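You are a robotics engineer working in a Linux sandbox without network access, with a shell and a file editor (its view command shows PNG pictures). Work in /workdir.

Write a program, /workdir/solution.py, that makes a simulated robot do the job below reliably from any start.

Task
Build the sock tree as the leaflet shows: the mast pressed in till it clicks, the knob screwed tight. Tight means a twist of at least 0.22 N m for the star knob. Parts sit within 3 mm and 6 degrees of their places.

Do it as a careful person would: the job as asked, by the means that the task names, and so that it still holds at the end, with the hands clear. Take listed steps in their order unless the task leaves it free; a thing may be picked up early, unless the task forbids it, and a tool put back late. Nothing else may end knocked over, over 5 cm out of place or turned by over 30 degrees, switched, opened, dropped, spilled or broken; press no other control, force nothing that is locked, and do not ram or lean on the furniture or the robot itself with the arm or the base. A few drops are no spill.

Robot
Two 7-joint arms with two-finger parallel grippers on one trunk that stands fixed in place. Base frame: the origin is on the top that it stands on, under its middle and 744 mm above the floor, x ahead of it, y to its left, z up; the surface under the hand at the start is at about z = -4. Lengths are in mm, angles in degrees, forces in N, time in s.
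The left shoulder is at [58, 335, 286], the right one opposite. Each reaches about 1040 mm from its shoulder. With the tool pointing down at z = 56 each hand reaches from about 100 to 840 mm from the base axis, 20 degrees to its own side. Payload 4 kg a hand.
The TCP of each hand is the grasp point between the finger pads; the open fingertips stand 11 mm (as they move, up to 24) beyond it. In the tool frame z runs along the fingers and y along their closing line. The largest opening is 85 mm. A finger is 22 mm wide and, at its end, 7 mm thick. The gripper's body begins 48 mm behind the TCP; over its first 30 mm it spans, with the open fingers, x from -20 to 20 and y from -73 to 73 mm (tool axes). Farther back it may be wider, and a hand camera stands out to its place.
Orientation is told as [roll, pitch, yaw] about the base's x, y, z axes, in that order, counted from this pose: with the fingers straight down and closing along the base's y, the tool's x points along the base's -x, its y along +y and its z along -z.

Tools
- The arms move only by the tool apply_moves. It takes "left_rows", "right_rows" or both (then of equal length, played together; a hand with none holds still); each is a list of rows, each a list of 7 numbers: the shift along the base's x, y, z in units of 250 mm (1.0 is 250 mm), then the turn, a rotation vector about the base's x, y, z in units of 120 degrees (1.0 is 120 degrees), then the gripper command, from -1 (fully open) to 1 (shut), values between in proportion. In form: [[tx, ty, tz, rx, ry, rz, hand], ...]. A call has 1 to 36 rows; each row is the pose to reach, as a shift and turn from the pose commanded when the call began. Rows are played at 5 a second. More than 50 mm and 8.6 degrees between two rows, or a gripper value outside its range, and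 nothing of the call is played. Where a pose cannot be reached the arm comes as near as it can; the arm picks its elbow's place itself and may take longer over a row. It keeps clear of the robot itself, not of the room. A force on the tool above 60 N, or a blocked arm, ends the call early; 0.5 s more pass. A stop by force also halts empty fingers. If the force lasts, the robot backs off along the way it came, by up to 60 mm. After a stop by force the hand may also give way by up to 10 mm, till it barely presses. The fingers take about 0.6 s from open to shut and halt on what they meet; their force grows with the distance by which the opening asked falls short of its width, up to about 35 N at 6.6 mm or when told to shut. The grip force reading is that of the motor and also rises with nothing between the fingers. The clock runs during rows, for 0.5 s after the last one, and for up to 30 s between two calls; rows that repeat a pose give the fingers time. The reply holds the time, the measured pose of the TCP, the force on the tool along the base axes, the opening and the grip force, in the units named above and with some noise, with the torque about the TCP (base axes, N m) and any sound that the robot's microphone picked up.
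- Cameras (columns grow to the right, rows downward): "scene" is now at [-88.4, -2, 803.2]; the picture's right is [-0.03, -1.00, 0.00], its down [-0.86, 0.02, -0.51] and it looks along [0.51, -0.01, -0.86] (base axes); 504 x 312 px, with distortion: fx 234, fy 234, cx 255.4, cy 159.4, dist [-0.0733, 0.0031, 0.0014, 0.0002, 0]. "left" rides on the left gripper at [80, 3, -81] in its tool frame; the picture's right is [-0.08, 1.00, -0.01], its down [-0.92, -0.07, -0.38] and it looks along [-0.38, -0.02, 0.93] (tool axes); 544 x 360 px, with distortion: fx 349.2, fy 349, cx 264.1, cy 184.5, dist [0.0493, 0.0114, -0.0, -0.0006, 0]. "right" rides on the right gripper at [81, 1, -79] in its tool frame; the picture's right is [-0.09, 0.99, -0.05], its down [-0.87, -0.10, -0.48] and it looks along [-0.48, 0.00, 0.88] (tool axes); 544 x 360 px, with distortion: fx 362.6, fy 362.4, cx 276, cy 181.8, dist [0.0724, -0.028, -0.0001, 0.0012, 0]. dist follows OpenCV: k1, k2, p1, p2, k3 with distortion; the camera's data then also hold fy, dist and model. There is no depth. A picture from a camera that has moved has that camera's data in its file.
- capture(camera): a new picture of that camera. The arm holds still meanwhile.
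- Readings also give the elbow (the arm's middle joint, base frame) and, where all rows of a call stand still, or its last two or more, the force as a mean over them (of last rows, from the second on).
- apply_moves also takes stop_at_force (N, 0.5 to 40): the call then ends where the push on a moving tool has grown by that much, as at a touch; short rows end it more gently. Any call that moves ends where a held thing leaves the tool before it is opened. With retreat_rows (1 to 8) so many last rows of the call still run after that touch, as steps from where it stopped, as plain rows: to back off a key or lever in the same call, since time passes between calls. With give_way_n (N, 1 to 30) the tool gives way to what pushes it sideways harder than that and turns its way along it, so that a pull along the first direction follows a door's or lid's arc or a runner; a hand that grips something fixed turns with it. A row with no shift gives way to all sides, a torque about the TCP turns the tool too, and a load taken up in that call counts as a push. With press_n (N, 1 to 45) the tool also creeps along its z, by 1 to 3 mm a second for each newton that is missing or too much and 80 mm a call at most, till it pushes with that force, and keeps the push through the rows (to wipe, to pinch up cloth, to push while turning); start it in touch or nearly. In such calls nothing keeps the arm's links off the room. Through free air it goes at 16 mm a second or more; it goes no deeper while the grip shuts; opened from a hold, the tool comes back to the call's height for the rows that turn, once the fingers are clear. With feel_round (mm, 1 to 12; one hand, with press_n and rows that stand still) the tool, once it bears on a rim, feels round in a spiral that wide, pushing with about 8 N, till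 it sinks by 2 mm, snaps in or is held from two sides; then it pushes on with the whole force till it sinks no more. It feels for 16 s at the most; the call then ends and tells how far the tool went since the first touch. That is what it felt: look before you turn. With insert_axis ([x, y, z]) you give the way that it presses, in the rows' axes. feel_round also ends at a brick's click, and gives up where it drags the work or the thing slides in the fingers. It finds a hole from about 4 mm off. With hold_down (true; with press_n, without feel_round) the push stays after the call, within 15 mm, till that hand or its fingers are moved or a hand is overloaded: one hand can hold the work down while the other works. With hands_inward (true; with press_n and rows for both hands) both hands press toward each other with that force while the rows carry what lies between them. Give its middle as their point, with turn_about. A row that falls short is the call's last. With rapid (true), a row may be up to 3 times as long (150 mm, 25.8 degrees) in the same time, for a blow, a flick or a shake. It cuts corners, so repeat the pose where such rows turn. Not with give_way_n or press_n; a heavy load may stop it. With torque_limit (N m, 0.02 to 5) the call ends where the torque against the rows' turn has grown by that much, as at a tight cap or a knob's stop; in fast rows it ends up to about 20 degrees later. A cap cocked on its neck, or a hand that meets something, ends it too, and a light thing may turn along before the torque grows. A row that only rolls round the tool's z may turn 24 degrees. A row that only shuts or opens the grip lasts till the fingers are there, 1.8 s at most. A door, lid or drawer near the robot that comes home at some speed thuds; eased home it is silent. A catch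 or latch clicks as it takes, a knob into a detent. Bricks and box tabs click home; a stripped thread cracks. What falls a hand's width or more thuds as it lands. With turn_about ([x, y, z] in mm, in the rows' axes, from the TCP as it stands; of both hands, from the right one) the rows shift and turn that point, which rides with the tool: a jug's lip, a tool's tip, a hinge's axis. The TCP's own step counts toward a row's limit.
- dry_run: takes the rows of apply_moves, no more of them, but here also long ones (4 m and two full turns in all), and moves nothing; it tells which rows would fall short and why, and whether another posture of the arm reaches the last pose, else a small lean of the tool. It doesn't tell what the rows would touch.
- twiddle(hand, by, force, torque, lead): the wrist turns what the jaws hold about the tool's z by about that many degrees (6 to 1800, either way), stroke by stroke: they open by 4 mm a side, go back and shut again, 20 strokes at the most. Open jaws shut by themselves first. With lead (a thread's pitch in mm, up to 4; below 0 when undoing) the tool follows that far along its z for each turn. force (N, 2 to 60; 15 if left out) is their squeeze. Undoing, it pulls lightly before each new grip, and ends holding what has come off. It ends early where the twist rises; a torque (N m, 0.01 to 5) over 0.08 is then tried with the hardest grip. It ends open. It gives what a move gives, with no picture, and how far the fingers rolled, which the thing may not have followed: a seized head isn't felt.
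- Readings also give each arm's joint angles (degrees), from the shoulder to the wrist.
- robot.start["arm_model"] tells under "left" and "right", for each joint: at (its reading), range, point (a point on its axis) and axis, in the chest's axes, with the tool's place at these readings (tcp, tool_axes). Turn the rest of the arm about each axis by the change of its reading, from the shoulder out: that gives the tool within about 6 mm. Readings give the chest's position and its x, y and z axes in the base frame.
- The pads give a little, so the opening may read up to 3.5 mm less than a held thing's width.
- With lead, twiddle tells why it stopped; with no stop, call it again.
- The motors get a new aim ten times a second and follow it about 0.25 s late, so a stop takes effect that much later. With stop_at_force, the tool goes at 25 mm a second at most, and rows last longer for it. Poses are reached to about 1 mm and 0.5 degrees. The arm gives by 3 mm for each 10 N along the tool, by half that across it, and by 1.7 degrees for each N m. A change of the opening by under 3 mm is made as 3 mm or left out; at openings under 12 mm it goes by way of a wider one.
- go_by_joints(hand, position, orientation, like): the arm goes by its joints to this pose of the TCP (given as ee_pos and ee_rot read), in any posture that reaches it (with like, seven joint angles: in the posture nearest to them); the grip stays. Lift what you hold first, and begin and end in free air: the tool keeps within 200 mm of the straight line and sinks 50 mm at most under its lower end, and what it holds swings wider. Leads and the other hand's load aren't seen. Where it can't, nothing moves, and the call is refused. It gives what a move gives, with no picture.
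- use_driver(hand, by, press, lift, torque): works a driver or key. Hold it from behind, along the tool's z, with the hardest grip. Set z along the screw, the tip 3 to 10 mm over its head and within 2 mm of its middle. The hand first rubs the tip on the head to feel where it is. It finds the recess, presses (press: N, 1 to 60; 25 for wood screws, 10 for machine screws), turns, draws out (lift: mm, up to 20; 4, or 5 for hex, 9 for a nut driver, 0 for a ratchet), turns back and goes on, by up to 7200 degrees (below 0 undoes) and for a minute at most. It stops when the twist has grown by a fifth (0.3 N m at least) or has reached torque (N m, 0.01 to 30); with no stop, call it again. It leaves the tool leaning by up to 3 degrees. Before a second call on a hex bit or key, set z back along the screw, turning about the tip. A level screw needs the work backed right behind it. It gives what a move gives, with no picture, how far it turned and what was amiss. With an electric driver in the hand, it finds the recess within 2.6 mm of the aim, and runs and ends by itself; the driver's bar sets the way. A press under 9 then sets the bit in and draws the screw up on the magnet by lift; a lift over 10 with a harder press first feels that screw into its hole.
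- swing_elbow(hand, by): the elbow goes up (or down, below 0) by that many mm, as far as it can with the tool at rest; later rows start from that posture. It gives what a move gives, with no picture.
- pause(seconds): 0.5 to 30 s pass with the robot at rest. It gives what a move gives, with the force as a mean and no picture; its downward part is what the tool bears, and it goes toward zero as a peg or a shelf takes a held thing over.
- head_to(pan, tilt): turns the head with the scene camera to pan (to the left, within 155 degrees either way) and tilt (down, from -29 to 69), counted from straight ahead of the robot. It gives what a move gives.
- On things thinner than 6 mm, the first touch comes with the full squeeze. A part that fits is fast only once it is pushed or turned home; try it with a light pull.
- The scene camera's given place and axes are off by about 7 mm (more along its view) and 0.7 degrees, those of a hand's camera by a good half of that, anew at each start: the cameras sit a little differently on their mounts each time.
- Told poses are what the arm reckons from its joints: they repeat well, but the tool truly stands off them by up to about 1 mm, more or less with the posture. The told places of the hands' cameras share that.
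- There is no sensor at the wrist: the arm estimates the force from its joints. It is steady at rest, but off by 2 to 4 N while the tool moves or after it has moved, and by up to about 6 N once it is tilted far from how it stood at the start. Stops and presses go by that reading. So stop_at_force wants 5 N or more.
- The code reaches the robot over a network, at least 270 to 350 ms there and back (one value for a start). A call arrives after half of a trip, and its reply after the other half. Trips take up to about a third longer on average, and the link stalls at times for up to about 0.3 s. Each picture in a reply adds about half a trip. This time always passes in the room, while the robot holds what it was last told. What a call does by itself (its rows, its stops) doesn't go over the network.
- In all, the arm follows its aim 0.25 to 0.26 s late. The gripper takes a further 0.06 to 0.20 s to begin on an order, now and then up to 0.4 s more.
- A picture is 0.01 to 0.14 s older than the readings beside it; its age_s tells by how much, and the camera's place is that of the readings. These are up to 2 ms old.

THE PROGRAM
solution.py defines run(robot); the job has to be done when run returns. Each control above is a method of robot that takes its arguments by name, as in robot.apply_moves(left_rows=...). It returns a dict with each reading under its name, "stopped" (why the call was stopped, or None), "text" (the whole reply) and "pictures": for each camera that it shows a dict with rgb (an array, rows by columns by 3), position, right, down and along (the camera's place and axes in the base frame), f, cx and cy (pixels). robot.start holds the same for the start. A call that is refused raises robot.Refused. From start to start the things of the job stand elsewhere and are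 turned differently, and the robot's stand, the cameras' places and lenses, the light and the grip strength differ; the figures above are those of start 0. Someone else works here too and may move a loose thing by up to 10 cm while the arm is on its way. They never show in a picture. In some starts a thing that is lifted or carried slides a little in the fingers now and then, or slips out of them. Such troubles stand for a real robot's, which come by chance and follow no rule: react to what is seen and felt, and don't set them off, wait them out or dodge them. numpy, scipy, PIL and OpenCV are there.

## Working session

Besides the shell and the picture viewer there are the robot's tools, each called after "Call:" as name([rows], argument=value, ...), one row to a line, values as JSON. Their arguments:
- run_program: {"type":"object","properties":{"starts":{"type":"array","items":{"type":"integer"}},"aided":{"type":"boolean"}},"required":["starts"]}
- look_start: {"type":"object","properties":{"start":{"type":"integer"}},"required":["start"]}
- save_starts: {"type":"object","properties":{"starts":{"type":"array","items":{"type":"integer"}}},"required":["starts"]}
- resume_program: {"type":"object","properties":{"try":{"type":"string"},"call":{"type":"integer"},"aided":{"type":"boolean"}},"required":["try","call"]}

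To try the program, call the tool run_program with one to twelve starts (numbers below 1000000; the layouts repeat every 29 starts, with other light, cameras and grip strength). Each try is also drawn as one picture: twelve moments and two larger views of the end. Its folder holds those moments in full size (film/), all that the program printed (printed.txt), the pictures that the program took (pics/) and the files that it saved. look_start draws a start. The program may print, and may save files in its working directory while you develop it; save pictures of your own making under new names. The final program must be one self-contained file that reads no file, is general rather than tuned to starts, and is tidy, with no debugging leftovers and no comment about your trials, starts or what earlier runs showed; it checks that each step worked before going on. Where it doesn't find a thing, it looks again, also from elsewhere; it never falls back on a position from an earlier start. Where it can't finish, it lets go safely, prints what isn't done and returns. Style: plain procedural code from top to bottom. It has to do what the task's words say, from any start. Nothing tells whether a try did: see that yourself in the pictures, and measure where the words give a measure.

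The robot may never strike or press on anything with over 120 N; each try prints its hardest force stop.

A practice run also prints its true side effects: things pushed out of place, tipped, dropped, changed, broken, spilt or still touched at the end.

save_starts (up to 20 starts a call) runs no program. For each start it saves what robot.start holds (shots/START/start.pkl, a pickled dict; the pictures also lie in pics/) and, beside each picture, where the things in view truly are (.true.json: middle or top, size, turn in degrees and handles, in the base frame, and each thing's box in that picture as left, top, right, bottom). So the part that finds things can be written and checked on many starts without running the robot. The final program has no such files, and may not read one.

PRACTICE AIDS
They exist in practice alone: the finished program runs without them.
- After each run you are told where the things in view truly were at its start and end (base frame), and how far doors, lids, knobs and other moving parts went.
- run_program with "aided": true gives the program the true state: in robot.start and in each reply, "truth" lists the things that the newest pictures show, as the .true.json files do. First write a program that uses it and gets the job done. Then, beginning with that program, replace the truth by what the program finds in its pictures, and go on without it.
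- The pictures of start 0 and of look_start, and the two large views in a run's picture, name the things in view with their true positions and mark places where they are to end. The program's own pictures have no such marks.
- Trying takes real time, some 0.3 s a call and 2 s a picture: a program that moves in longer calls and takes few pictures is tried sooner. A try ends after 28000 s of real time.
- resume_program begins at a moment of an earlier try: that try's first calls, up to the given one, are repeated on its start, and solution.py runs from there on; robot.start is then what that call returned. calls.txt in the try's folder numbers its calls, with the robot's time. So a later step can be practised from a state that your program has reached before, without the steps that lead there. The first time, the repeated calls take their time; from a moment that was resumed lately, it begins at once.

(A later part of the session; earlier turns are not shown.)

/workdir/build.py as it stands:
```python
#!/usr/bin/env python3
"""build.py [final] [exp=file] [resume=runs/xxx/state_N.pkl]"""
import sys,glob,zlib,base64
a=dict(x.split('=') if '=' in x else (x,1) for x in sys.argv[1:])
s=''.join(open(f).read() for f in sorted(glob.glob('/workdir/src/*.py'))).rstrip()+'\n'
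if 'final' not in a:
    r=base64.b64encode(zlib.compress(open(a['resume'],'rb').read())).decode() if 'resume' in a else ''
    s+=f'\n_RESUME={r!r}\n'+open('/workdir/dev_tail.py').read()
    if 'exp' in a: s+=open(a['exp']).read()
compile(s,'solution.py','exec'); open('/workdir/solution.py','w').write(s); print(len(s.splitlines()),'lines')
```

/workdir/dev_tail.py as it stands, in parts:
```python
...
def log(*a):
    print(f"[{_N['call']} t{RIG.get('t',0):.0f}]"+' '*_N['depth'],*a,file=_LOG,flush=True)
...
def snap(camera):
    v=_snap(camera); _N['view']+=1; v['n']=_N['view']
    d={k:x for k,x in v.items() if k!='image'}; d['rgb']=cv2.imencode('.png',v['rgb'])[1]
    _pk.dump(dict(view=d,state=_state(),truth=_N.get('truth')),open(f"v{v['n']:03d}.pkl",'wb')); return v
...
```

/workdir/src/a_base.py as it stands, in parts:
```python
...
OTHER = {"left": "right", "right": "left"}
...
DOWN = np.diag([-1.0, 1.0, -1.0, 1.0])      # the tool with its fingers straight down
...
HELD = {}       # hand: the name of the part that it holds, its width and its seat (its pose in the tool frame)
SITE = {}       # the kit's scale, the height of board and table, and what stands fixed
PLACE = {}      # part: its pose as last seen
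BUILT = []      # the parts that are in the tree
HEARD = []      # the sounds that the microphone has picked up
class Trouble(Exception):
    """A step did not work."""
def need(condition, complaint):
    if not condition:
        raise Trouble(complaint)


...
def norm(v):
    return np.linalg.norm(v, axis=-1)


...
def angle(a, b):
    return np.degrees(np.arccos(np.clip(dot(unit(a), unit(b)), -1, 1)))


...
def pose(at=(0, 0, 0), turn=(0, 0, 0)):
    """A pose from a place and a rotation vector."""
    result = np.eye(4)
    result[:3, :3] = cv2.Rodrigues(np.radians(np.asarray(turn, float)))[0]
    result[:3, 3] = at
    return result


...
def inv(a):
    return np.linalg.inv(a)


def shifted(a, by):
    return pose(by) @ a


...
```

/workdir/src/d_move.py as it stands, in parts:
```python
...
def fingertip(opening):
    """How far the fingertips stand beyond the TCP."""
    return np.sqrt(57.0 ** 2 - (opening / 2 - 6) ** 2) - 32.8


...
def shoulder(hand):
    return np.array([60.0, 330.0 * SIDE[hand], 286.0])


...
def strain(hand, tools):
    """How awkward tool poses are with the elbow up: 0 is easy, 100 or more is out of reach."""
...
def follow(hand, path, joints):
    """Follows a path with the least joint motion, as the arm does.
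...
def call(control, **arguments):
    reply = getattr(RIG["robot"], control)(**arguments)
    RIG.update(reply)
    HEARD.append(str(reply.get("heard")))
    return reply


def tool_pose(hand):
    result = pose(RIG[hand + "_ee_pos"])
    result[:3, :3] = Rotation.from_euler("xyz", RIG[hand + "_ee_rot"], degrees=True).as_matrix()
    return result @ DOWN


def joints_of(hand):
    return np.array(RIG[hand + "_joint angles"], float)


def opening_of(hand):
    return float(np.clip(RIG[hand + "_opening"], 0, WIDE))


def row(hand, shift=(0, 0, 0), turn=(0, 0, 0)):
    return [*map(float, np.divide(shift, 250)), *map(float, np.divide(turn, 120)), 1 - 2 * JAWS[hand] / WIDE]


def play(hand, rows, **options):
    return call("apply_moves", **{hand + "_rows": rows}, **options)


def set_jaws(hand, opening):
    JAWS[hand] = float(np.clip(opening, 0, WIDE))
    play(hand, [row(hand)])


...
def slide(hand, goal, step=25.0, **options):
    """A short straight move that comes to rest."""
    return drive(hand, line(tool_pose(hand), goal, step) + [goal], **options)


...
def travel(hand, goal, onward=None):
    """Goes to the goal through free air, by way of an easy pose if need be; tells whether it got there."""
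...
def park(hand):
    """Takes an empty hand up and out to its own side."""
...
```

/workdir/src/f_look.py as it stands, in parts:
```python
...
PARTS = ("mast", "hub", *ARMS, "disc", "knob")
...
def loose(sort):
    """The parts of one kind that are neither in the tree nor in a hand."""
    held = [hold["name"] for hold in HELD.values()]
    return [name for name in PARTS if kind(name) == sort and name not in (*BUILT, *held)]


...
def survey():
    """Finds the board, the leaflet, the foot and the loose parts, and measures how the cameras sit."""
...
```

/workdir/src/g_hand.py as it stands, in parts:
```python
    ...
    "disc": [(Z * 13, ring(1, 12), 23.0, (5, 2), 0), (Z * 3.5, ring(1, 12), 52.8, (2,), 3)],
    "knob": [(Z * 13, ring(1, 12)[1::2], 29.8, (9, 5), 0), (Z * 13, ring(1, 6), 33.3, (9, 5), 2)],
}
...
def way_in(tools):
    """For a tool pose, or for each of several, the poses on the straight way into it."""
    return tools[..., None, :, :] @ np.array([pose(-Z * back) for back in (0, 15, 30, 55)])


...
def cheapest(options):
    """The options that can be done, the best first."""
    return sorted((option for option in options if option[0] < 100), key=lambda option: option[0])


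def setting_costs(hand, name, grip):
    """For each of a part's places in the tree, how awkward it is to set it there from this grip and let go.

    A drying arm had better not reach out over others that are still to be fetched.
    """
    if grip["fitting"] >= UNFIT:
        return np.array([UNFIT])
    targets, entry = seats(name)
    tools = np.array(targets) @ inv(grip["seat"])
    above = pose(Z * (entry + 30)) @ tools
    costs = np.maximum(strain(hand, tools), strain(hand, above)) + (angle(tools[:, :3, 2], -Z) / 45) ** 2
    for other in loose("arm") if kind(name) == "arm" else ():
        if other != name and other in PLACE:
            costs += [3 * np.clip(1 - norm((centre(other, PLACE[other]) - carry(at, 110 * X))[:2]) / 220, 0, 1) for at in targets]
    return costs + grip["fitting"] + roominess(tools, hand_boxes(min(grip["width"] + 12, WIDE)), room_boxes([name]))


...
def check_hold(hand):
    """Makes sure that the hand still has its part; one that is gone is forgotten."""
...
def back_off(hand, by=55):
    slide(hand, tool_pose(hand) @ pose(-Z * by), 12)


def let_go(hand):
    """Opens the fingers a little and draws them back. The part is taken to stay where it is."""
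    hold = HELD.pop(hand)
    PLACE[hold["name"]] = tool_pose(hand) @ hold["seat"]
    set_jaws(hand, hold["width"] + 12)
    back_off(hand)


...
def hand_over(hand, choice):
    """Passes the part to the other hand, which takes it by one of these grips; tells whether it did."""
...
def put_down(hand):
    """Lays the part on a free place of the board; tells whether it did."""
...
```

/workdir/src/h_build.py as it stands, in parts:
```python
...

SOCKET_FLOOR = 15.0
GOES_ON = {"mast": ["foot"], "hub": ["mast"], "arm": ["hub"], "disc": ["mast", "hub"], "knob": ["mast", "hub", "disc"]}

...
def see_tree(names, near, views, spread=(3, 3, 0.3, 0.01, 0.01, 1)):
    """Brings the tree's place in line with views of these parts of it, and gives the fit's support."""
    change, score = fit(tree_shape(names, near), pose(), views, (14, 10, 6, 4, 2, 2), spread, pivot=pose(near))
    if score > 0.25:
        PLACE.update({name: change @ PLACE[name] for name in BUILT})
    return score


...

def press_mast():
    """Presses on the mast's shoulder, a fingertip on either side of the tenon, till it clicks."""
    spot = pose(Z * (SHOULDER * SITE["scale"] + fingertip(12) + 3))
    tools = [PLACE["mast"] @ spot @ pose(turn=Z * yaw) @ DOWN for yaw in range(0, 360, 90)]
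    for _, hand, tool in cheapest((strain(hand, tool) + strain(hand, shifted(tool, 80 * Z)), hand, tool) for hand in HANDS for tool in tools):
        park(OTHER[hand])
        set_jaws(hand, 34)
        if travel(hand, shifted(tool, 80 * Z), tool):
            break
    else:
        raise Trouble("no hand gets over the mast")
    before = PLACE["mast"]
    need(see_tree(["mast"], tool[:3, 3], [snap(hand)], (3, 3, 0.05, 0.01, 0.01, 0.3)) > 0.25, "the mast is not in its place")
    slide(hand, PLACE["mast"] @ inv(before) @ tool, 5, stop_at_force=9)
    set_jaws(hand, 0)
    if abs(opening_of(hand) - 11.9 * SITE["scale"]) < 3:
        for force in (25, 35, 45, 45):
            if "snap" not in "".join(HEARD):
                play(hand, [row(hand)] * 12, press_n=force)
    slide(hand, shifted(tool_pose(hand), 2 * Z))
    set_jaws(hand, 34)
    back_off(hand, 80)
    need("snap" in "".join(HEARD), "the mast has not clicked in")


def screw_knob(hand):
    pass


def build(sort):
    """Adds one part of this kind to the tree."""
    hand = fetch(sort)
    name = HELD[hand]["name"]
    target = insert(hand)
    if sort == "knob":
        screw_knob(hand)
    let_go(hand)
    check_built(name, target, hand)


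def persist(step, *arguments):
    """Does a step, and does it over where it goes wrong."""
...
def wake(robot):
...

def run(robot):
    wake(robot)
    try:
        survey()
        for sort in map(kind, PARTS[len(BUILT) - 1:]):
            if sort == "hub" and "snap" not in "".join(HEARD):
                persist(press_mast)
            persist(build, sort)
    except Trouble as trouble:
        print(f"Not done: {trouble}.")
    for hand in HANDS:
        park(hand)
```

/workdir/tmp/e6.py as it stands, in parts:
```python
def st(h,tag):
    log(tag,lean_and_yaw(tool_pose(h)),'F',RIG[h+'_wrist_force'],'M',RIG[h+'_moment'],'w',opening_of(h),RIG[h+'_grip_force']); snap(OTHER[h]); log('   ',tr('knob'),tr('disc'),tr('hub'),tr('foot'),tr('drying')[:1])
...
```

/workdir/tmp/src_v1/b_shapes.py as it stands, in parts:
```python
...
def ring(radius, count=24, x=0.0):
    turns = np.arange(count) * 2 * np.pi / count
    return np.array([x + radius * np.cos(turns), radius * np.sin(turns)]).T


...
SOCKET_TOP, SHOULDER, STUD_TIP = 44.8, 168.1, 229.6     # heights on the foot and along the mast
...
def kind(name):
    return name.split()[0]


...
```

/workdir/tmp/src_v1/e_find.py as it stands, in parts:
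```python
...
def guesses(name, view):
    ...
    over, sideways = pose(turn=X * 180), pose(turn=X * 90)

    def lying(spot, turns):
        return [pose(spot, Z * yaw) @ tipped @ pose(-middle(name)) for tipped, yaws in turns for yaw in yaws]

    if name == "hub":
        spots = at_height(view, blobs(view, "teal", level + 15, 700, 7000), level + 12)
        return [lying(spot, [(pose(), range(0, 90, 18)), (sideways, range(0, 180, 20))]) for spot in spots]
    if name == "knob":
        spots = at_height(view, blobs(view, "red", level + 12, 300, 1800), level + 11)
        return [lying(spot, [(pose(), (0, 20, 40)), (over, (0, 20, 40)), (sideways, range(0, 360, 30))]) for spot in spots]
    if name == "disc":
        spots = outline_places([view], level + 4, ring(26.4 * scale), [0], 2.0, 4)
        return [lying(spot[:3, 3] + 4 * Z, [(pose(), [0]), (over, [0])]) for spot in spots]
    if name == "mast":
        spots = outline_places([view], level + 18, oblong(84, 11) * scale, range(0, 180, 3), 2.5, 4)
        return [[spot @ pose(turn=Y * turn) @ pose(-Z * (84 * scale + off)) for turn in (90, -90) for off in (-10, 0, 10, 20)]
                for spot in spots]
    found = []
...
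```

```bash
cd /workdir && grep -v "> twiddle" runs/$(ls runs | tail -1)/log.txt | cut -d' ' -f3- | cut -c1-400; grep -c heard runs/$(ls runs | tail -1)/log.txt
```

```text
   ['fingers rolled: 322.0', 'strokes: 4', 'stopped: the twist at the wrist rose to the torque asked for']
tw 0.1 [377.1 -27.8 253.8  -1.3   0.5 118.1] F [-1.2, -0.6, 1.3] M [0.02, -0.28, -0.01] w 47.6 0.0
    [([377.0, -28.0, 235.0], 176.0, 0)] [([377.0, -28.0, 216.0], 81.0, 0)] [([377.0, -28.0, 185.0], -124.0, 0)] [([377.0, -28.0, 22.0], 147.0, 0)] [([420.0, 37.0, 199.0], 56.0, 0)]
   ['fingers rolled: 2.0', 'strokes: 2', 'stopped: the twist at the wrist rose to the torque asked for']
tw 0.2 [377.  -27.8 253.8  -1.2   0.9 104.8] F [0.2, -0.5, -0.7] M [-0.05, -0.06, -0.08] w 47.6 0.0
    [([377.0, -28.0, 235.0], 162.0, 0)] [([377.0, -28.0, 216.0], 81.0, 0)] [([377.0, -28.0, 185.0], -124.0, 0)] [([377.0, -28.0, 22.0], 147.0, 0)] [([420.0, 37.0, 199.0], 56.0, 0)]
   ['fingers rolled: 1.0', 'strokes: 2', 'stopped: the twist at the wrist rose to the torque asked for']
tw 0.3 [377.  -27.8 253.8  -0.9   1.1  92.5] F [-0.1, -1.7, 0.2] M [0.26, -0.02, -0.02] w 47.6 0.0
    [([377.0, -28.0, 235.0], 148.0, 0)] [([377.0, -28.0, 216.0], 81.0, 0)] [([377.0, -28.0, 185.0], -124.0, 0)] [([377.0, -28.0, 22.0], 147.0, 0)] [([420.0, 37.0, 199.0], 56.0, 0)]
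   ['fingers rolled: 1.0', 'strokes: 2', 'stopped: the twist at the wrist rose to the torque asked for']
tw 0.4 [376.9 -28.  253.8  -1.    1.   82.4] F [0.7, -0.1, 0.2] M [-0.02, 0.06, -0.03] w 47.3 0.0
    [([377.0, -28.0, 235.0], 133.0, 0)] [([377.0, -28.0, 216.0], 81.0, 0)] [([377.0, -28.0, 185.0], -124.0, 0)] [([377.0, -28.0, 22.0], 147.0, 0)] [([420.0, 37.0, 199.0], 56.0, 0)]
   ['fingers rolled: 1.0', 'strokes: 2', 'stopped: the twist at the wrist rose to the torque asked for']
tw 0.5 [376.6 -27.9 253.7  -0.7   0.9  76.5] F [0.1, 0.0, 0.8] M [-0.15, 0.02, 0.01] w 46.8 0.0
    [([377.0, -28.0, 235.0], 123.0, 0)] [([376.0, -28.0, 216.0], 78.0, 0)] [([376.0, -28.0, 185.0], -127.0, 0)] [([377.0, -28.0, 22.0], 144.0, 0)] [([423.0, 35.0, 199.0], 53.0, 0)]
[{'name': 'star knob', 'centre': [377.0, -28.0, 235.0], 'size': [32.0, 32.0, 21.0], 'yaw': 123.0, 'tilt': 0, 'foot_top_z': [224.0, 245.0]}]
shut 30.8 34.5 [0.0, 0.0, 0.8]
shut [376.6 -27.9 253.8  -0.7   0.9  76.5] F [0.0, 0.0, 0.8] M [-0.18, -0.04, 0.01] w 30.8 34.5
    [([377.0, -28.0, 235.0], 123.0, 0)] [([376.0, -28.0, 216.0], 78.0, 0)] [([377.0, -28.0, 185.0], -127.0, 0)] [([377.0, -28.0, 22.0], 144.0, 0)] [([423.0, 35.0, 199.0], 53.0, 0)]
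step [376.6 -27.9 253.8  -0.7   0.8  76.2] F [0.0, 0.1, 0.8] M [-0.14, -0.06, 0.34] w 30.8 34.6
    [([377.0, -28.0, 235.0], 123.0, 0)] [([376.0, -28.0, 216.0], 78.0, 0)] [([376.0, -28.0, 185.0], -127.0, 0)] [([377.0, -28.0, 22.0], 144.0, 0)] [([423.0, 34.0, 199.0], 53.0, 0)]
step [376.5 -27.8 253.8  -0.6   0.8  75.3] F [-0.3, -0.3, 1.2] M [-0.17, -0.07, 0.46] w 30.8 34.5
    [([377.0, -28.0, 235.0], 122.0, 0)] [([376.0, -28.0, 216.0], 78.0, 0)] [([376.0, -28.0, 185.0], -127.0, 0)] [([377.0, -28.0, 22.0], 144.0, 0)] [([424.0, 34.0, 199.0], 53.0, 0)]
step [376.5 -27.8 253.8  -0.6   0.8  74.4] F [-0.6, -1.0, 1.1] M [-0.03, -0.18, 0.3] w 30.8 35.0
    [([377.0, -28.0, 235.0], 121.0, 0)] [([376.0, -28.0, 216.0], 77.0, 0)] [([376.0, -28.0, 185.0], -127.0, 0)] [([377.0, -28.0, 22.0], 143.0, 0)] [([424.0, 34.0, 199.0], 53.0, 0)]
step [376.5 -27.8 253.8  -0.5   0.8  73.4] F [-0.1, -1.3, 0.7] M [0.03, -0.08, 0.28] w 30.8 34.6
    [([377.0, -27.0, 235.0], 120.0, 0)] [([376.0, -28.0, 216.0], 77.0, 0)] [([376.0, -28.0, 185.0], -128.0, 0)] [([377.0, -27.0, 22.0], 143.0, 0)] [([424.0, 34.0, 199.0], 52.0, 0)]
step [376.4 -27.7 253.8  -0.4   0.8  72.4] F [-0.2, -1.5, 0.8] M [-0.04, -0.07, 0.33] w 30.8 34.8
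    [([377.0, -27.0, 235.0], 119.0, 0)] [([376.0, -28.0, 216.0], 77.0, 0)] [([376.0, -27.0, 185.0], -128.0, 0)] [([377.0, -27.0, 22.0], 142.0, 0)] [([425.0, 33.0, 199.0], 52.0, 0)]
step [376.3 -27.5 253.9  -0.6   1.   71.3] F [-0.4, -1.1, 1.2] M [-0.06, -0.05, 0.32] w 30.8 34.9
    [([376.0, -27.0, 235.0], 118.0, 0)] [([376.0, -28.0, 216.0], 76.0, 0)] [([376.0, -27.0, 185.0], -129.0, 0)] [([376.0, -27.0, 22.0], 142.0, 0)] [([425.0, 33.0, 199.0], 51.0, 0)]
step [376.2 -27.5 253.9  -0.5   1.   70.4] F [-0.8, -0.6, 0.5] M [-0.15, -0.18, 0.43] w 30.8 34.5
    [([376.0, -27.0, 235.0], 117.0, 0)] [([376.0, -27.0, 216.0], 76.0, 0)] [([376.0, -27.0, 185.0], -129.0, 0)] [([376.0, -27.0, 22.0], 142.0, 0)] [([425.0, 33.0, 199.0], 51.0, 0)]
step [376.2 -27.5 253.9  -0.4   1.   69.5] F [-0.2, -0.9, 1.1] M [-0.07, -0.14, 0.38] w 30.8 34.7
    [([376.0, -27.0, 235.0], 117.0, 0)] [([376.0, -27.0, 216.0], 75.0, 0)] [([376.0, -27.0, 185.0], -129.0, 0)] [([376.0, -27.0, 22.0], 141.0, 0)] [([426.0, 33.0, 199.0], 51.0, 0)]
open [376.9 -27.7 253.7  -0.5   1.1  68.6] F [0.7, 0.1, 1.2] M [-0.07, -0.04, -0.05] w 44.8 0.1
    [([376.0, -27.0, 235.0], 116.0, 0)] [([376.0, -27.0, 216.0], 75.0, 0)] [([376.0, -27.0, 185.0], -129.0, 0)] [([376.0, -27.0, 22.0], 141.0, 0)] [([426.0, 33.0, 199.0], 51.0, 0)]
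   ['fingers rolled: 90.0', 'strokes: 2']
tw 0.7 [376.6 -27.6 253.9  -0.5   0.8  99.2] F [-0.4, -1.9, -0.6] M [0.17, -0.1, -0.03] w 46.5 0.1
    [([376.0, -27.0, 235.0], 76.0, 0)] [([375.0, -27.0, 216.0], 38.0, 0)] [([376.0, -27.0, 185.0], -166.0, 0)] [([376.0, -28.0, 22.0], 104.0, 0)] [([451.0, -9.0, 199.0], 14.0, 0)]
   ['fingers rolled: 90.0', 'strokes: 2']
tw 1.0 [375.6 -26.6 253.8  -0.    0.5  69.9] F [0.0, -0.2, -1.1] M [-0.01, 0.02, -0.11] w 47.6 0.0
    [([375.0, -28.0, 235.0], 74.0, 0)] [([375.0, -27.0, 216.0], 38.0, 0)] [([375.0, -27.0, 185.0], -166.0, 0)] [([376.0, -28.0, 22.0], 104.0, 0)] [([451.0, -10.0, 199.0], 13.0, 0)]
   ['fingers rolled: 90.0', 'strokes: 2']
tw 1.5 [373.7 -26.3 254.1   0.    0.3 100.3] F [-0.9, -1.3, 0.6] M [0.06, -0.05, -0.11] w 47.6 0.0
    [([374.0, -28.0, 235.0], 72.0, 0)] [([374.0, -27.0, 216.0], 38.0, 0)] [([374.0, -27.0, 185.0], -167.0, 0)] [([374.0, -28.0, 22.0], 103.0, 0)] [([450.0, -11.0, 199.0], 13.0, 0)]
CHECKPOINT end 387
0
```

```bash
cd /workdir && ./py - <<'E'
from tmp.ed import *
G='src/g_hand.py'; H='src/h_build.py'
sub(G,'''[(Z * 13, ring(1, 12)[1::2], 29.8, (9, 5), 0), (Z * 13, ring(1, 6), 33.3, (9, 5), 2)]''','''[(Z * 13, ring(1, 12), 33.5, (9, 5), 0)]''')
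sub(G,'''    for other in loose("arm") if kind(name) == "arm" else ():''','''    if name == "knob":
        costs += angle(tools[:, :3, 0], np.cross(Z, tools[:, :3, 3] - shoulder(hand))) / 60
    for other in loose("arm") if kind(name) == "arm" else ():''')
sub(G,'''    A drying arm had better not reach out over others that are still to be fetched.''','''    The knob wants the wrist wound back, and a drying arm had better not reach out over others that are still to come.''')
sub(H,'SOCKET_FLOOR = 15.0\n','SOCKET_FLOOR = 15.5\nPITCH, SNUG, TIGHT = 1.25, 0.1, 0.3     # the knob\'s thread, and its twist in N m\n')
fn(H,'screw_knob','''
def start_thread(hand):
    """Turns the knob about its own axis under a light push, as far as the wrist goes, so that its thread catches."""
    tool = tool_pose(hand)
    axis = (tool @ HELD[hand]["seat"])[:3, 3]
    turns = [-8 * Z * k for k in range(1, 37)]
    while len(turns) > 1 and not follow(hand, [pose(axis, turn) @ shifted(tool, -axis) for turn in turns], joints_of(hand)):
        turns = turns[:-3] or turns[:1]
    play(hand, [row(hand, turn=turn) for turn in turns], press_n=5, torque_limit=TIGHT, turn_about=list(axis - tool[:3, 3]))
    check_hold(hand)


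def twist(hand, by, torque):
    """Turns the knob on, stroke by stroke; tells whether the twist rose to this torque."""
    return "torque" in str(call("twiddle", hand=hand, by=by, lead=PITCH, torque=torque)["stopped"])


def screw_knob():
    """Runs the knob down the stud and tightens it."""
    spot = pose(Z * (4 * SITE["scale"] + fingertip(33.5)))
    hand, tool = reach_over(PLACE["knob"] @ spot, 55)
    slide(hand, tool, 5, stop_at_force=9)
    try:
        need(any(twist(hand, 1080, SNUG) for _ in range(3)), "the knob does not come tight")
        need(twist(hand, 50, TIGHT), "the knob does not come tight")
    finally:
        PLACE["knob"] = shifted(PLACE["knob"], Z * (tool_pose(hand)[2, 3] - tool[2, 3]))
        set_jaws(hand, 55)
        back_off(hand, 80)


def reach_over(spot, opening):
    """Brings an open hand straight over a spot on the tree's axis and finds the tree from there.

    Gives that hand and its pose at the spot.
    """
    tools = [spot @ pose(turn=Z * yaw) @ DOWN for yaw in range(0, 360, 90)]
    for _, hand, tool in cheapest((strain(hand, way_in(shifted(tool, 25 * Z))).max() + norm(tool[:3, 3] - shoulder(hand)) / 1000, hand, tool)
                                  for hand in HANDS for tool in tools):
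        park(OTHER[hand])
        set_jaws(hand, opening)
        if travel(hand, shifted(tool, 80 * Z), tool):
            before, upright = PLACE["mast"], [name for name in BUILT if name in ("mast", "hub", "disc")]
            need(see_tree(upright, spot[:3, 3] - 30 * Z, [snap(hand)], (3, 3, 0.05, 0.01, 0.01, 0.5)) > 0.25, "the tree is not in its place")
            return hand, PLACE["mast"] @ inv(before) @ tool
    raise Trouble("no hand gets over the tree")
''')
s=open(H).read(); a=s.index('def reach_over'); b=s.index('def build('); ro=s[a:b]; s=s[:a]+s[b:]; s=s.replace('def press_mast(',ro+'def press_mast('); open(H,'w').write(s)
fn(H,'press_mast','''
def clicked():
    return any("snap" in sound or "click" in sound for sound in HEARD)


def press_mast():
    """Presses on the mast's shoulder, a fingertip on either side of the tenon, till it clicks."""
    hand, tool = reach_over(PLACE["mast"] @ pose(Z * (SHOULDER * SITE["scale"] + fingertip(12) + 3)), 34)
    slide(hand, tool, 5, stop_at_force=9)
    set_jaws(hand, 0)
    for force in (25, 35, 45, 45) if abs(opening_of(hand) - 11.9 * SITE["scale"]) < 3 else ():
        play(hand, [row(hand)] * 12, press_n=force)
        if clicked():
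            break
    slide(hand, shifted(tool_pose(hand), 2 * Z))
    set_jaws(hand, 34)
    back_off(hand, 80)
    need(clicked(), "the mast has not clicked in")
''')
sub(H,'''        screw_knob(hand)
    let_go(hand)
''','''        start_thread(hand)
        target = shifted(target, Z * ((tool_pose(hand) @ HELD[hand]["seat"])[2, 3] - target[2, 3]))
    let_go(hand)
''')
fn(H,'run','''
def run(robot):
    wake(robot)
    try:
        survey()
        for sort in map(kind, PARTS[len(BUILT) - 1:]):
            persist(build, sort)
            if sort == "mast":
                persist(press_mast)
        screw_knob()
        print("The sock tree is built.")
    except Trouble as trouble:
        print(f"Not done: {trouble}.")
    for hand in HANDS:
        park(hand)
''')
sub(H,'turn_about=list(axis - tool[:3, 3])','turn_about=(axis - tool[:3, 3]).tolist()')
E
cat > st.sh <<'E'
#!/bin/bash
# st.sh runprefix : digest of each run
for d in /workdir/runs/$1_*; do echo "== $(basename $d) $(tail -2 $d/printed.txt | tr '\n' ' ') travelfail $(grep -c 'TRAVEL FAILED' $d/log.txt) handover $(grep -c ' hand_over(' $d/log.txt) putdown $(grep -c ' put_down(' $d/log.txt) feel $(grep -c "'feel_round" $d/log.txt)"
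grep "TROUBLE\|REFUSED\|Error" $d/log.txt | grep -v swing_elbow | cut -c1-170 | uniq -f2 | head -${2:-8}; grep -o "'heard': '[^']*'" $d/log.txt | tr '\n' ' '; grep -o "\['fingers rolled.*" $d/log.txt | sed "s/\['fingers rolled: //; s/', 'strokes: [0-9]*'//; s/, 'stopped: the twist at the wrist rose to the torque asked for'/T/" | tr '\n' ' '; echo; done
E
chmod +x st.sh; ./build.py
```

```text
1897 lines
```

Call:
run_program(starts=[0,1,7,8,11,13,17,22], aided=true)

```text
start 0: the program ran to its end; ended at 981 s after 342 calls; force stops 0; side effects: none; picture: runs/018_start0/film.png
truly, at the start (base frame, mm): square hub middle [191.0, 72.0, 17.0], turned 134.0 degrees; drying arm middle [778.0, -155.0, 14.0], turned -8.0 degrees; drying arm middle [672.0, -101.0, 29.0], turned -119.0 degrees; drying arm middle [586.0, -52.0, 11.0], turned 58.0 degrees; drying arm middle [612.0, -83.0, 29.0], turned 50.0 degrees; clamp disc middle [109.0, 105.0, 14.0], turned -104.0 degrees; wooden mast middle [324.0, 105.0, 23.0], turned -126.0 degrees; star knob middle [256.0, 240.0, 16.0], turned -41.0 degrees; sock tree leaflet middle [249.0, -208.0, 129.0], turned 140.0 degrees; sock tree foot middle [445.0, -7.0, 27.0], turned 147.0 degrees; sock tree board middle [460.0, 17.0, 11.0], turned 147.0 degrees
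truly, at the end (base frame, mm): square hub middle [445.0, -7.0, 200.0], turned 146.0 degrees; drying arm middle [398.0, -75.0, 215.0], turned -124.0 degrees; drying arm middle [513.0, -54.0, 215.0], turned -34.0 degrees; drying arm middle [377.0, 40.0, 215.0], turned 146.0 degrees; drying arm middle [492.0, 61.0, 215.0], turned 55.0 degrees; clamp disc middle [445.0, -7.0, 233.0], turned -112.0 degrees; wooden mast middle [445.0, -7.0, 135.0], turned 56.0 degrees; star knob middle [445.0, -7.0, 253.0], turned -68.0 degrees; sock tree leaflet middle [249.0, -208.0, 129.0], turned 140.0 degrees; empty can middle [805.0, -707.0, 154.0], turned -113.0 degrees; empty can middle [763.0, -769.0, 154.0], turned -153.0 degrees
truly, parts that move: jar sealer head slides from 0 (shut) to 35 (open) mm: 0.2 at the start, 0.2 to 0.2 on the way, 0.2 at the end; jar sealer pump slides from 0 (shut) to 39 (open) mm: -0 at the start, -0 to -0 on the way, -0 at the end
Trying again: the arm has been moved.
The sock tree is built.
calls 342 views 130 cpu 160 t 980.6

start 1: the program ran to its end; ended at 1007 s after 369 calls; force stops 0; side effects: none; picture: runs/018_start1/film.png
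truly, at the start (base frame, mm): square hub middle [394.0, 295.0, 14.0], turned -139.0 degrees; drying arm middle [404.0, -355.0, 25.0], turned -161.0 degrees; drying arm middle [438.0, -238.0, 8.0], turned -89.0 degrees; drying arm middle [534.0, -424.0, 1.0], turned -179.0 degrees; drying arm middle [524.0, -302.0, 8.0], turned 71.0 degrees; clamp disc middle [351.0, 193.0, 11.0], turned -70.0 degrees; wooden mast middle [455.0, 129.0, 19.0], turned 173.0 degrees; star knob middle [305.0, 313.0, 5.0], turned 68.0 degrees; sock tree board middle [440.0, -37.0, 8.0], turned 84.0 degrees; sock tree foot middle [411.0, -34.0, 24.0], turned 84.0 degrees; sock tree leaflet middle [166.0, 23.0, 126.0], turned 83.0 degrees
truly, at the end (base frame, mm): square hub middle [411.0, -34.0, 191.0], turned -96.0 degrees; drying arm middle [332.0, -25.0, 204.0], turned 174.0 degrees; drying arm middle [490.0, -42.0, 204.0], turned -6.0 degrees; drying arm middle [420.0, 45.0, 204.0], turned 84.0 degrees; drying arm middle [402.0, -113.0, 204.0], turned -96.0 degrees; clamp disc middle [411.0, -34.0, 222.0], turned -80.0 degrees; wooden mast middle [411.0, -34.0, 128.0], turned -96.0 degrees; star knob middle [411.0, -34.0, 241.0], turned 82.0 degrees; jar sealer middle [330.0, -803.0, 231.0], turned 170.0 degrees
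truly, parts that move: jar sealer head slides from 0 (shut) to 38 (open) mm: 0.3 at the start, 0.3 to 0.3 on the way, 0.3 at the end; jar sealer pump slides from 0 (shut) to 42 (open) mm: -0 at the start, -0 to -0 on the way, -0 at the end
Trying again: the arm slipped out.
The sock tree is built.
calls 369 views 133 cpu 149 t 1006.8

start 7: the program ran to its end; ended at 1361 s after 474 calls; force stops 0; side effects: none; picture: runs/018_start7/film.png
truly, at the start (base frame, mm): square hub middle [765.0, -190.0, 12.0], turned 7.0 degrees; drying arm middle [174.0, -180.0, 6.0], turned 7.0 degrees; drying arm middle [267.0, -331.0, 6.0], turned 95.0 degrees; drying arm middle [357.0, -253.0, 6.0], turned 170.0 degrees; drying arm middle [329.0, -343.0, 3.0], turned 89.0 degrees; clamp disc middle [777.0, 7.0, 9.0], turned -142.0 degrees; wooden mast middle [659.0, -110.0, 18.0], turned 97.0 degrees; star knob middle [678.0, 57.0, 8.0], turned -165.0 degrees; sock tree leaflet middle [528.0, 162.0, 124.0], turned 4.0 degrees; sock tree foot middle [500.0, -120.0, 23.0], turned 7.0 degrees; sock tree board middle [503.0, -149.0, 6.0], turned 7.0 degrees
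truly, at the end (base frame, mm): square hub middle [500.0, -120.0, 207.0], turned -83.0 degrees; drying arm middle [587.0, -110.0, 222.0], turned 7.0 degrees; drying arm middle [413.0, -130.0, 222.0], turned -174.0 degrees; drying arm middle [490.0, -33.0, 222.0], turned 97.0 degrees; drying arm middle [510.0, -207.0, 222.0], turned -83.0 degrees; clamp disc middle [500.0, -120.0, 242.0], turned -138.0 degrees; wooden mast middle [500.0, -120.0, 138.0], turned 97.0 degrees; star knob middle [500.0, -120.0, 263.0], turned -103.0 degrees; orange t-shirt middle [340.0, 621.0, 23.0], its own corners (two of the hem, then the upper outer ends) [[329.0, 638.0, 12.0], [326.0, 617.0, -8.0], [402.0, 610.0, -8.0], [239.0, 584.0, -2.0]], the middle of its top edge [343.0, 559.0, -8.0], 19% lying open; sock tree leaflet middle [528.0, 162.0, 124.0], turned 4.0 degrees
Trying again: the mast did not go in.
Trying again: the knob has been moved.
The sock tree is built.
calls 474 views 156 cpu 231 t 1361.1

start 8: the program ran to its end; ended at 1006 s after 344 calls; force stops 0; side effects: none; picture: runs/018_start8/film.png
truly, at the start (base frame, mm): square hub middle [332.0, 285.0, 12.0], turned -13.0 degrees; drying arm middle [649.0, -367.0, 10.0], turned -62.0 degrees; drying arm middle [603.0, -251.0, 25.0], turned -9.0 degrees; drying arm middle [681.0, -21.0, 7.0], turned 98.0 degrees; drying arm middle [578.0, -127.0, 7.0], turned 66.0 degrees; clamp disc middle [482.0, 310.0, 10.0], turned -14.0 degrees; wooden mast middle [496.0, 154.0, 19.0], turned -175.0 degrees; star knob middle [608.0, 275.0, 12.0], turned 85.0 degrees; sock tree foot middle [501.0, -6.0, 24.0], turned 97.0 degrees; sock tree board middle [530.0, -2.0, 7.0], turned 97.0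 degrees; sock tree leaflet middle [206.0, -22.0, 125.0], turned 97.0 degrees
truly, at the end (base frame, mm): square hub middle [501.0, -6.0, 204.0], turned -83.0 degrees; drying arm middle [512.0, -91.0, 218.0], turned -83.0 degrees; drying arm middle [587.0, 5.0, 219.0], turned 7.0 degrees; drying arm middle [490.0, 80.0, 219.0], turned 97.0 degrees; drying arm middle [416.0, -17.0, 219.0], turned -173.0 degrees; clamp disc middle [501.0, -6.0, 239.0], turned -7.0 degrees; wooden mast middle [501.0, -6.0, 136.0], turned -83.0 degrees; star knob middle [501.0, -6.0, 259.0], turned -161.0 degrees; canning lid middle [377.0, -694.0, 195.0], turned -175.0 degrees; new plum jam jar middle [377.0, -694.0, 144.0], turned -175.0 degrees; jar sealer head middle [656.0, -778.0, 282.0], slid to 0.2 (shut 0.0, open 37.0); jar sealer pump middle [544.0, -822.0, 251.0], slid to -0.0 (shut 0.0, open 41.0); new apple sauce jar middle [287.0, -732.0, 144.0], turned 177.0 degrees; jar sealer middle [612.0, -793.0, 224.0], turned -173.0 degrees; empty can middle [202.0, -733.0, 155.0], turned -163.0 degrees
truly, parts that move: jar sealer head slides from 0 (shut) to 37 (open) mm: 0.2 at the start, 0.2 to 0.2 on the way, 0.2 at the end; jar sealer pump slides from 0 (shut) to 41 (open) mm: -0 at the start, -0 to -0 on the way, -0 at the end
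Not done: the knob does not come tight.
calls 344 views 127 cpu 164 t 1005.9

start 11: the program ran to its end; ended at 1051 s after 371 calls; force stops 0; side effects: none; picture: runs/018_start11/film.png
truly, at the start (base frame, mm): square hub middle [431.0, 319.0, 19.0], turned 85.0 degrees; drying arm middle [607.0, -288.0, 13.0], turned -92.0 degrees; drying arm middle [641.0, -202.0, 31.0], turned 146.0 degrees; drying arm middle [733.0, -54.0, 13.0], turned 82.0 degrees; drying arm middle [646.0, -299.0, 13.0], turned 114.0 degrees; clamp disc middle [576.0, 299.0, 16.0], turned 80.0 degrees; wooden mast middle [526.0, 194.0, 25.0], turned 116.0 degrees; star knob middle [359.0, 216.0, 11.0], turned -76.0 degrees; sock tree foot middle [535.0, 24.0, 29.0], turned 100.0 degrees; sock tree leaflet middle [250.0, -48.0, 132.0], turned 106.0 degrees; sock tree board middle [564.0, 30.0, 14.0], turned 100.0 degrees; canning lid middle [439.0, -688.0, 203.0], turned -167.0 degrees
truly, at the end (base frame, mm): square hub middle [535.0, 24.0, 190.0], turned -168.0 degrees; drying arm middle [551.0, -51.0, 203.0], turned -78.0 degrees; drying arm middle [519.0, 100.0, 203.0], turned 102.0 degrees; drying arm middle [459.0, 8.0, 203.0], turned -168.0 degrees; drying arm middle [610.0, 40.0, 203.0], turned 12.0 degrees; clamp disc middle [535.0, 24.0, 220.0], turned 60.0 degrees; wooden mast middle [535.0, 24.0, 129.0], turned -80.0 degrees; star knob middle [535.0, 24.0, 239.0], turned -48.0 degrees; canning lid middle [439.0, -688.0, 203.0], turned -167.0 degrees; new plum jam jar middle [439.0, -688.0, 152.0], turned -167.0 degrees; canning lid middle [363.0, -713.0, 203.0], turned -180.0 degrees; new apple sauce jar middle [363.0, -713.0, 152.0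], turned -180.0 degrees; jar sealer pump middle [621.0, -790.0, 268.0], slid to -0.0 (shut 0.0, open 43.0); empty can middle [278.0, -719.0, 157.0], turned -160.0 degrees; jar sealer head middle [737.0, -737.0, 302.0], slid to 0.3 (shut 0.0, open 39.0); jar sealer middle [691.0, -755.0, 240.0], turned -170.0 degrees
truly, parts that move: jar sealer pump slides from 0 (shut) to 43 (open) mm: -0 at the start, -0 to -0 on the way, -0 at the end; jar sealer head slides from 0 (shut) to 39 (open) mm: 0.3 at the start, 0.3 to 0.3 on the way, 0.3 at the end
Trying again: the arm has slid in the fingers.
The sock tree is built.
calls 371 views 131 cpu 152 t 1051.2

start 13: the program ran to its end; ended at 1081 s after 395 calls; force stops 0; side effects: none; picture: runs/018_start13/film.png
truly, at the start (base frame, mm): square hub middle [608.0, 178.0, 18.0], turned 163.0 degrees; drying arm middle [667.0, -367.0, 13.0], turned 75.0 degrees; drying arm middle [701.0, -129.0, 13.0], turned 80.0 degrees; drying arm middle [593.0, -268.0, 20.0], turned 79.0 degrees; drying arm middle [741.0, -134.0, 7.0], turned 92.0 degrees; clamp disc middle [446.0, 167.0, 16.0], turned -98.0 degrees; wooden mast middle [584.0, 103.0, 24.0], turned 176.0 degrees; star knob middle [534.0, 187.0, 18.0], turned 161.0 degrees; sock tree leaflet middle [301.0, -139.0, 131.0], turned 85.0 degrees; sock tree foot middle [553.0, -59.0, 29.0], turned 89.0 degrees; sock tree board middle [581.0, -60.0, 13.0], turned 89.0 degrees
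truly, at the end (base frame, mm): square hub middle [554.0, -59.0, 195.0], turned 178.0 degrees; drying arm middle [552.0, -139.0, 208.0], turned -92.0 degrees; drying arm middle [474.0, -57.0, 208.0], turned 178.0 degrees; drying arm middle [634.0, -62.0, 208.0], turned -2.0 degrees; drying arm middle [556.0, 20.0, 208.0], turned 88.0 degrees; clamp disc middle [554.0, -60.0, 227.0], turned -100.0 degrees; wooden mast middle [554.0, -59.0, 133.0], turned -92.0 degrees; star knob middle [554.0, -59.0, 246.0], turned -105.0 degrees; canning lid middle [235.0, -747.0, 203.0], turned 169.0 degrees; jar sealer head middle [595.0, -846.0, 292.0], slid to 0.3 (shut 0.0, open 37.0); new plum jam jar middle [343.0, -802.0, 152.0], turned -152.0 degrees; new apple sauce jar middle [235.0, -747.0, 152.0], turned 169.0 degrees; jar sealer middle [548.0, -854.0, 233.0], turned 179.0 degrees; empty can middle [151.0, -735.0, 160.0], turned -171.0 degrees
truly, parts that move: jar sealer head slides from 0 (shut) to 37 (open) mm: 0.3 at the start, 0.3 to 0.3 on the way, 0.3 at the end; jar sealer pump slides from 0 (shut) to 42 (open) mm: -0 at the start, -0 to -0 on the way, -0 at the end
Trying again: the hub has been moved.
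Not done: the knob does not come tight.
calls 395 views 147 cpu 158 t 1080.6

start 17: the program ran to its end; ended at 963 s after 354 calls; force stops 0; side effects: none; picture: runs/018_start17/film.png
truly, at the start (base frame, mm): square hub middle [492.0, 350.0, 15.0], turned -8.0 degrees; drying arm middle [641.0, -206.0, 26.0], turned -176.0 degrees; drying arm middle [682.0, -272.0, 9.0], turned -167.0 degrees; drying arm middle [585.0, -123.0, 26.0], turned 160.0 degrees; drying arm middle [759.0, -40.0, 0.0], turned 101.0 degrees; clamp disc middle [534.0, 441.0, 11.0], turned -155.0 degrees; wooden mast middle [603.0, 242.0, 20.0], turned 172.0 degrees; star knob middle [635.0, 306.0, 14.0], turned 91.0 degrees; sock tree leaflet middle [291.0, 182.0, 126.0], turned 88.0 degrees; sock tree foot middle [559.0, 86.0, 25.0], turned 84.0 degrees; sock tree board middle [588.0, 83.0, 9.0], turned 84.0 degrees
truly, at the end (base frame, mm): square hub middle [560.0, 86.0, 198.0], turned -96.0 degrees; drying arm middle [550.0, 4.0, 213.0], turned -96.0 degrees; drying arm middle [642.0, 77.0, 213.0], turned -6.0 degrees; drying arm middle [569.0, 169.0, 213.0], turned 84.0 degrees; drying arm middle [477.0, 96.0, 213.0], turned 174.0 degrees; clamp disc middle [560.0, 86.0, 231.0], turned -161.0 degrees; wooden mast middle [559.0, 86.0, 133.0], turned -96.0 degrees; star knob middle [559.0, 86.0, 251.0], turned 142.0 degrees; jar sealer head middle [538.0, -702.0, 267.0], slid to 0.2 (shut 0.0, open 33.0); jar sealer pump middle [429.0, -719.0, 238.0], slid to -0.0 (shut 0.0, open 37.0); new plum jam jar middle [288.0, -647.0, 155.0], turned -141.0 degrees; jar sealer middle [496.0, -706.0, 214.0], turned 174.0 degrees; new apple sauce jar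 middle [192.0, -576.0, 155.0], turned 164.0 degrees; sock tree leaflet middle [291.0, 182.0, 126.0], turned 88.0 degrees
truly, parts that move: jar sealer head slides from 0 (shut) to 33 (open) mm: 0.2 at the start, 0.2 to 0.2 on the way, 0.2 at the end; jar sealer pump slides from 0 (shut) to 37 (open) mm: -0 at the start, -0 to -0 on the way, -0 at the end
Trying again: the arm has been moved.
The sock tree is built.
calls 354 views 130 cpu 143 t 962.9

start 22: the program ran to its end; ended at 1037 s after 348 calls; force stops 0; side effects: none; picture: runs/018_start22/film.png
truly, at the start (base frame, mm): square hub middle [770.0, 156.0, 14.0], turned 18.0 degrees; drying arm middle [247.0, -264.0, 8.0], turned 132.0 degrees; drying arm middle [248.0, -136.0, 25.0], turned -139.0 degrees; drying arm middle [538.0, -221.0, 2.0], turned 20.0 degrees; drying arm middle [314.0, -126.0, 25.0], turned -120.0 degrees; clamp disc middle [769.0, 74.0, 11.0], turned 58.0 degrees; wooden mast middle [656.0, -9.0, 19.0], turned -75.0 degrees; star knob middle [691.0, 63.0, 13.0], turned -150.0 degrees; sock tree leaflet middle [399.0, 225.0, 126.0], turned 21.0 degrees; sock tree foot middle [494.0, -39.0, 24.0], turned 15.0 degrees; sock tree board middle [501.0, -66.0, 8.0], turned 15.0 degrees
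truly, at the end (base frame, mm): square hub middle [494.0, -39.0, 192.0], turned 13.0 degrees; drying arm middle [512.0, -117.0, 206.0], turned -77.0 degrees; drying arm middle [416.0, -57.0, 206.0], turned -167.0 degrees; drying arm middle [476.0, 40.0, 206.0], turned 103.0 degrees; drying arm middle [572.0, -21.0, 206.0], turned 13.0 degrees; clamp disc middle [495.0, -38.0, 224.0], turned 70.0 degrees; wooden mast middle [494.0, -39.0, 129.0], turned 104.0 degrees; star knob middle [494.0, -39.0, 243.0], turned -23.0 degrees; sock tree leaflet middle [399.0, 225.0, 126.0], turned 21.0 degrees; orange t-shirt middle [240.0, 676.0, 26.0], its own corners (two of the hem, then the upper outer ends) [[227.0, 692.0, 14.0], [227.0, 670.0, -5.0], [303.0, 673.0, -6.0], [145.0, 627.0, 1.0]], the middle of its top edge [252.0, 615.0, -5.0], 19% lying open
The sock tree is built.
calls 348 views 127 cpu 187 t 1036.4
```

```bash
cd /workdir && ./st.sh 018
```

```text
== 018_start0 The sock tree is built. calls 342 views 130 cpu 160 t 980.6  travelfail 16 handover 1 putdown 0 feel 0
[122 t294]  TROUBLE the arm has been moved
'heard': 'snap' 820.0] 720.0] 682.0T] 11.0T] 
== 018_start1 The sock tree is built. calls 369 views 133 cpu 149 t 1006.8  travelfail 9 handover 4 putdown 0 feel 0
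[169 t401]   TROUBLE the arm slipped out
'heard': 'snap' 'heard': 'thud' 780.0] 720.0] 373.0T] 17.0T] 
== 018_start11 The sock tree is built. calls 371 views 131 cpu 152 t 1051.2  travelfail 1 handover 4 putdown 0 feel 0
[253 t580]   TROUBLE the arm has slid in the fingers
'heard': 'snap' 830.0] 720.0] 475.0T] 11.0T] 
== 018_start13 Not done: the knob does not come tight. calls 395 views 147 cpu 158 t 1080.6  travelfail 0 handover 3 putdown 0 feel 0
[107 t270]  TROUBLE the hub has been moved
[394 t1076]  TROUBLE the knob does not come tight
'heard': 'snap' 810.0] 710.0] 720.0] 
== 018_start17 The sock tree is built. calls 354 views 130 cpu 143 t 962.9  travelfail 2 handover 2 putdown 0 feel 0
[158 t382]  TROUBLE the arm has been moved
'heard': 'snap' 930.0] 646.0T] 27.0T] 
== 018_start22 The sock tree is built. calls 348 views 127 cpu 187 t 1036.4  travelfail 53 handover 2 putdown 0 feel 0
'heard': 'snap' 830.0] 720.0] 280.0T] 11.0T] 
== 018_start7 The sock tree is built. calls 474 views 156 cpu 231 t 1361.1  travelfail 60 handover 5 putdown 5 feel 0
[69 t215]   TROUBLE the mast did not go in
[418 t1053]  TROUBLE the knob has been moved
'heard': 'snap' 870.0] 720.0] 193.0T] 11.0T] 
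== 018_start8 Not done: the knob does not come tight. calls 344 views 127 cpu 164 t 1005.9  travelfail 30 handover 2 putdown 0 feel 0
[343 t1001]  TROUBLE the knob does not come tight
'heard': 'snap' 810.0] 720.0] 710.0] 
```

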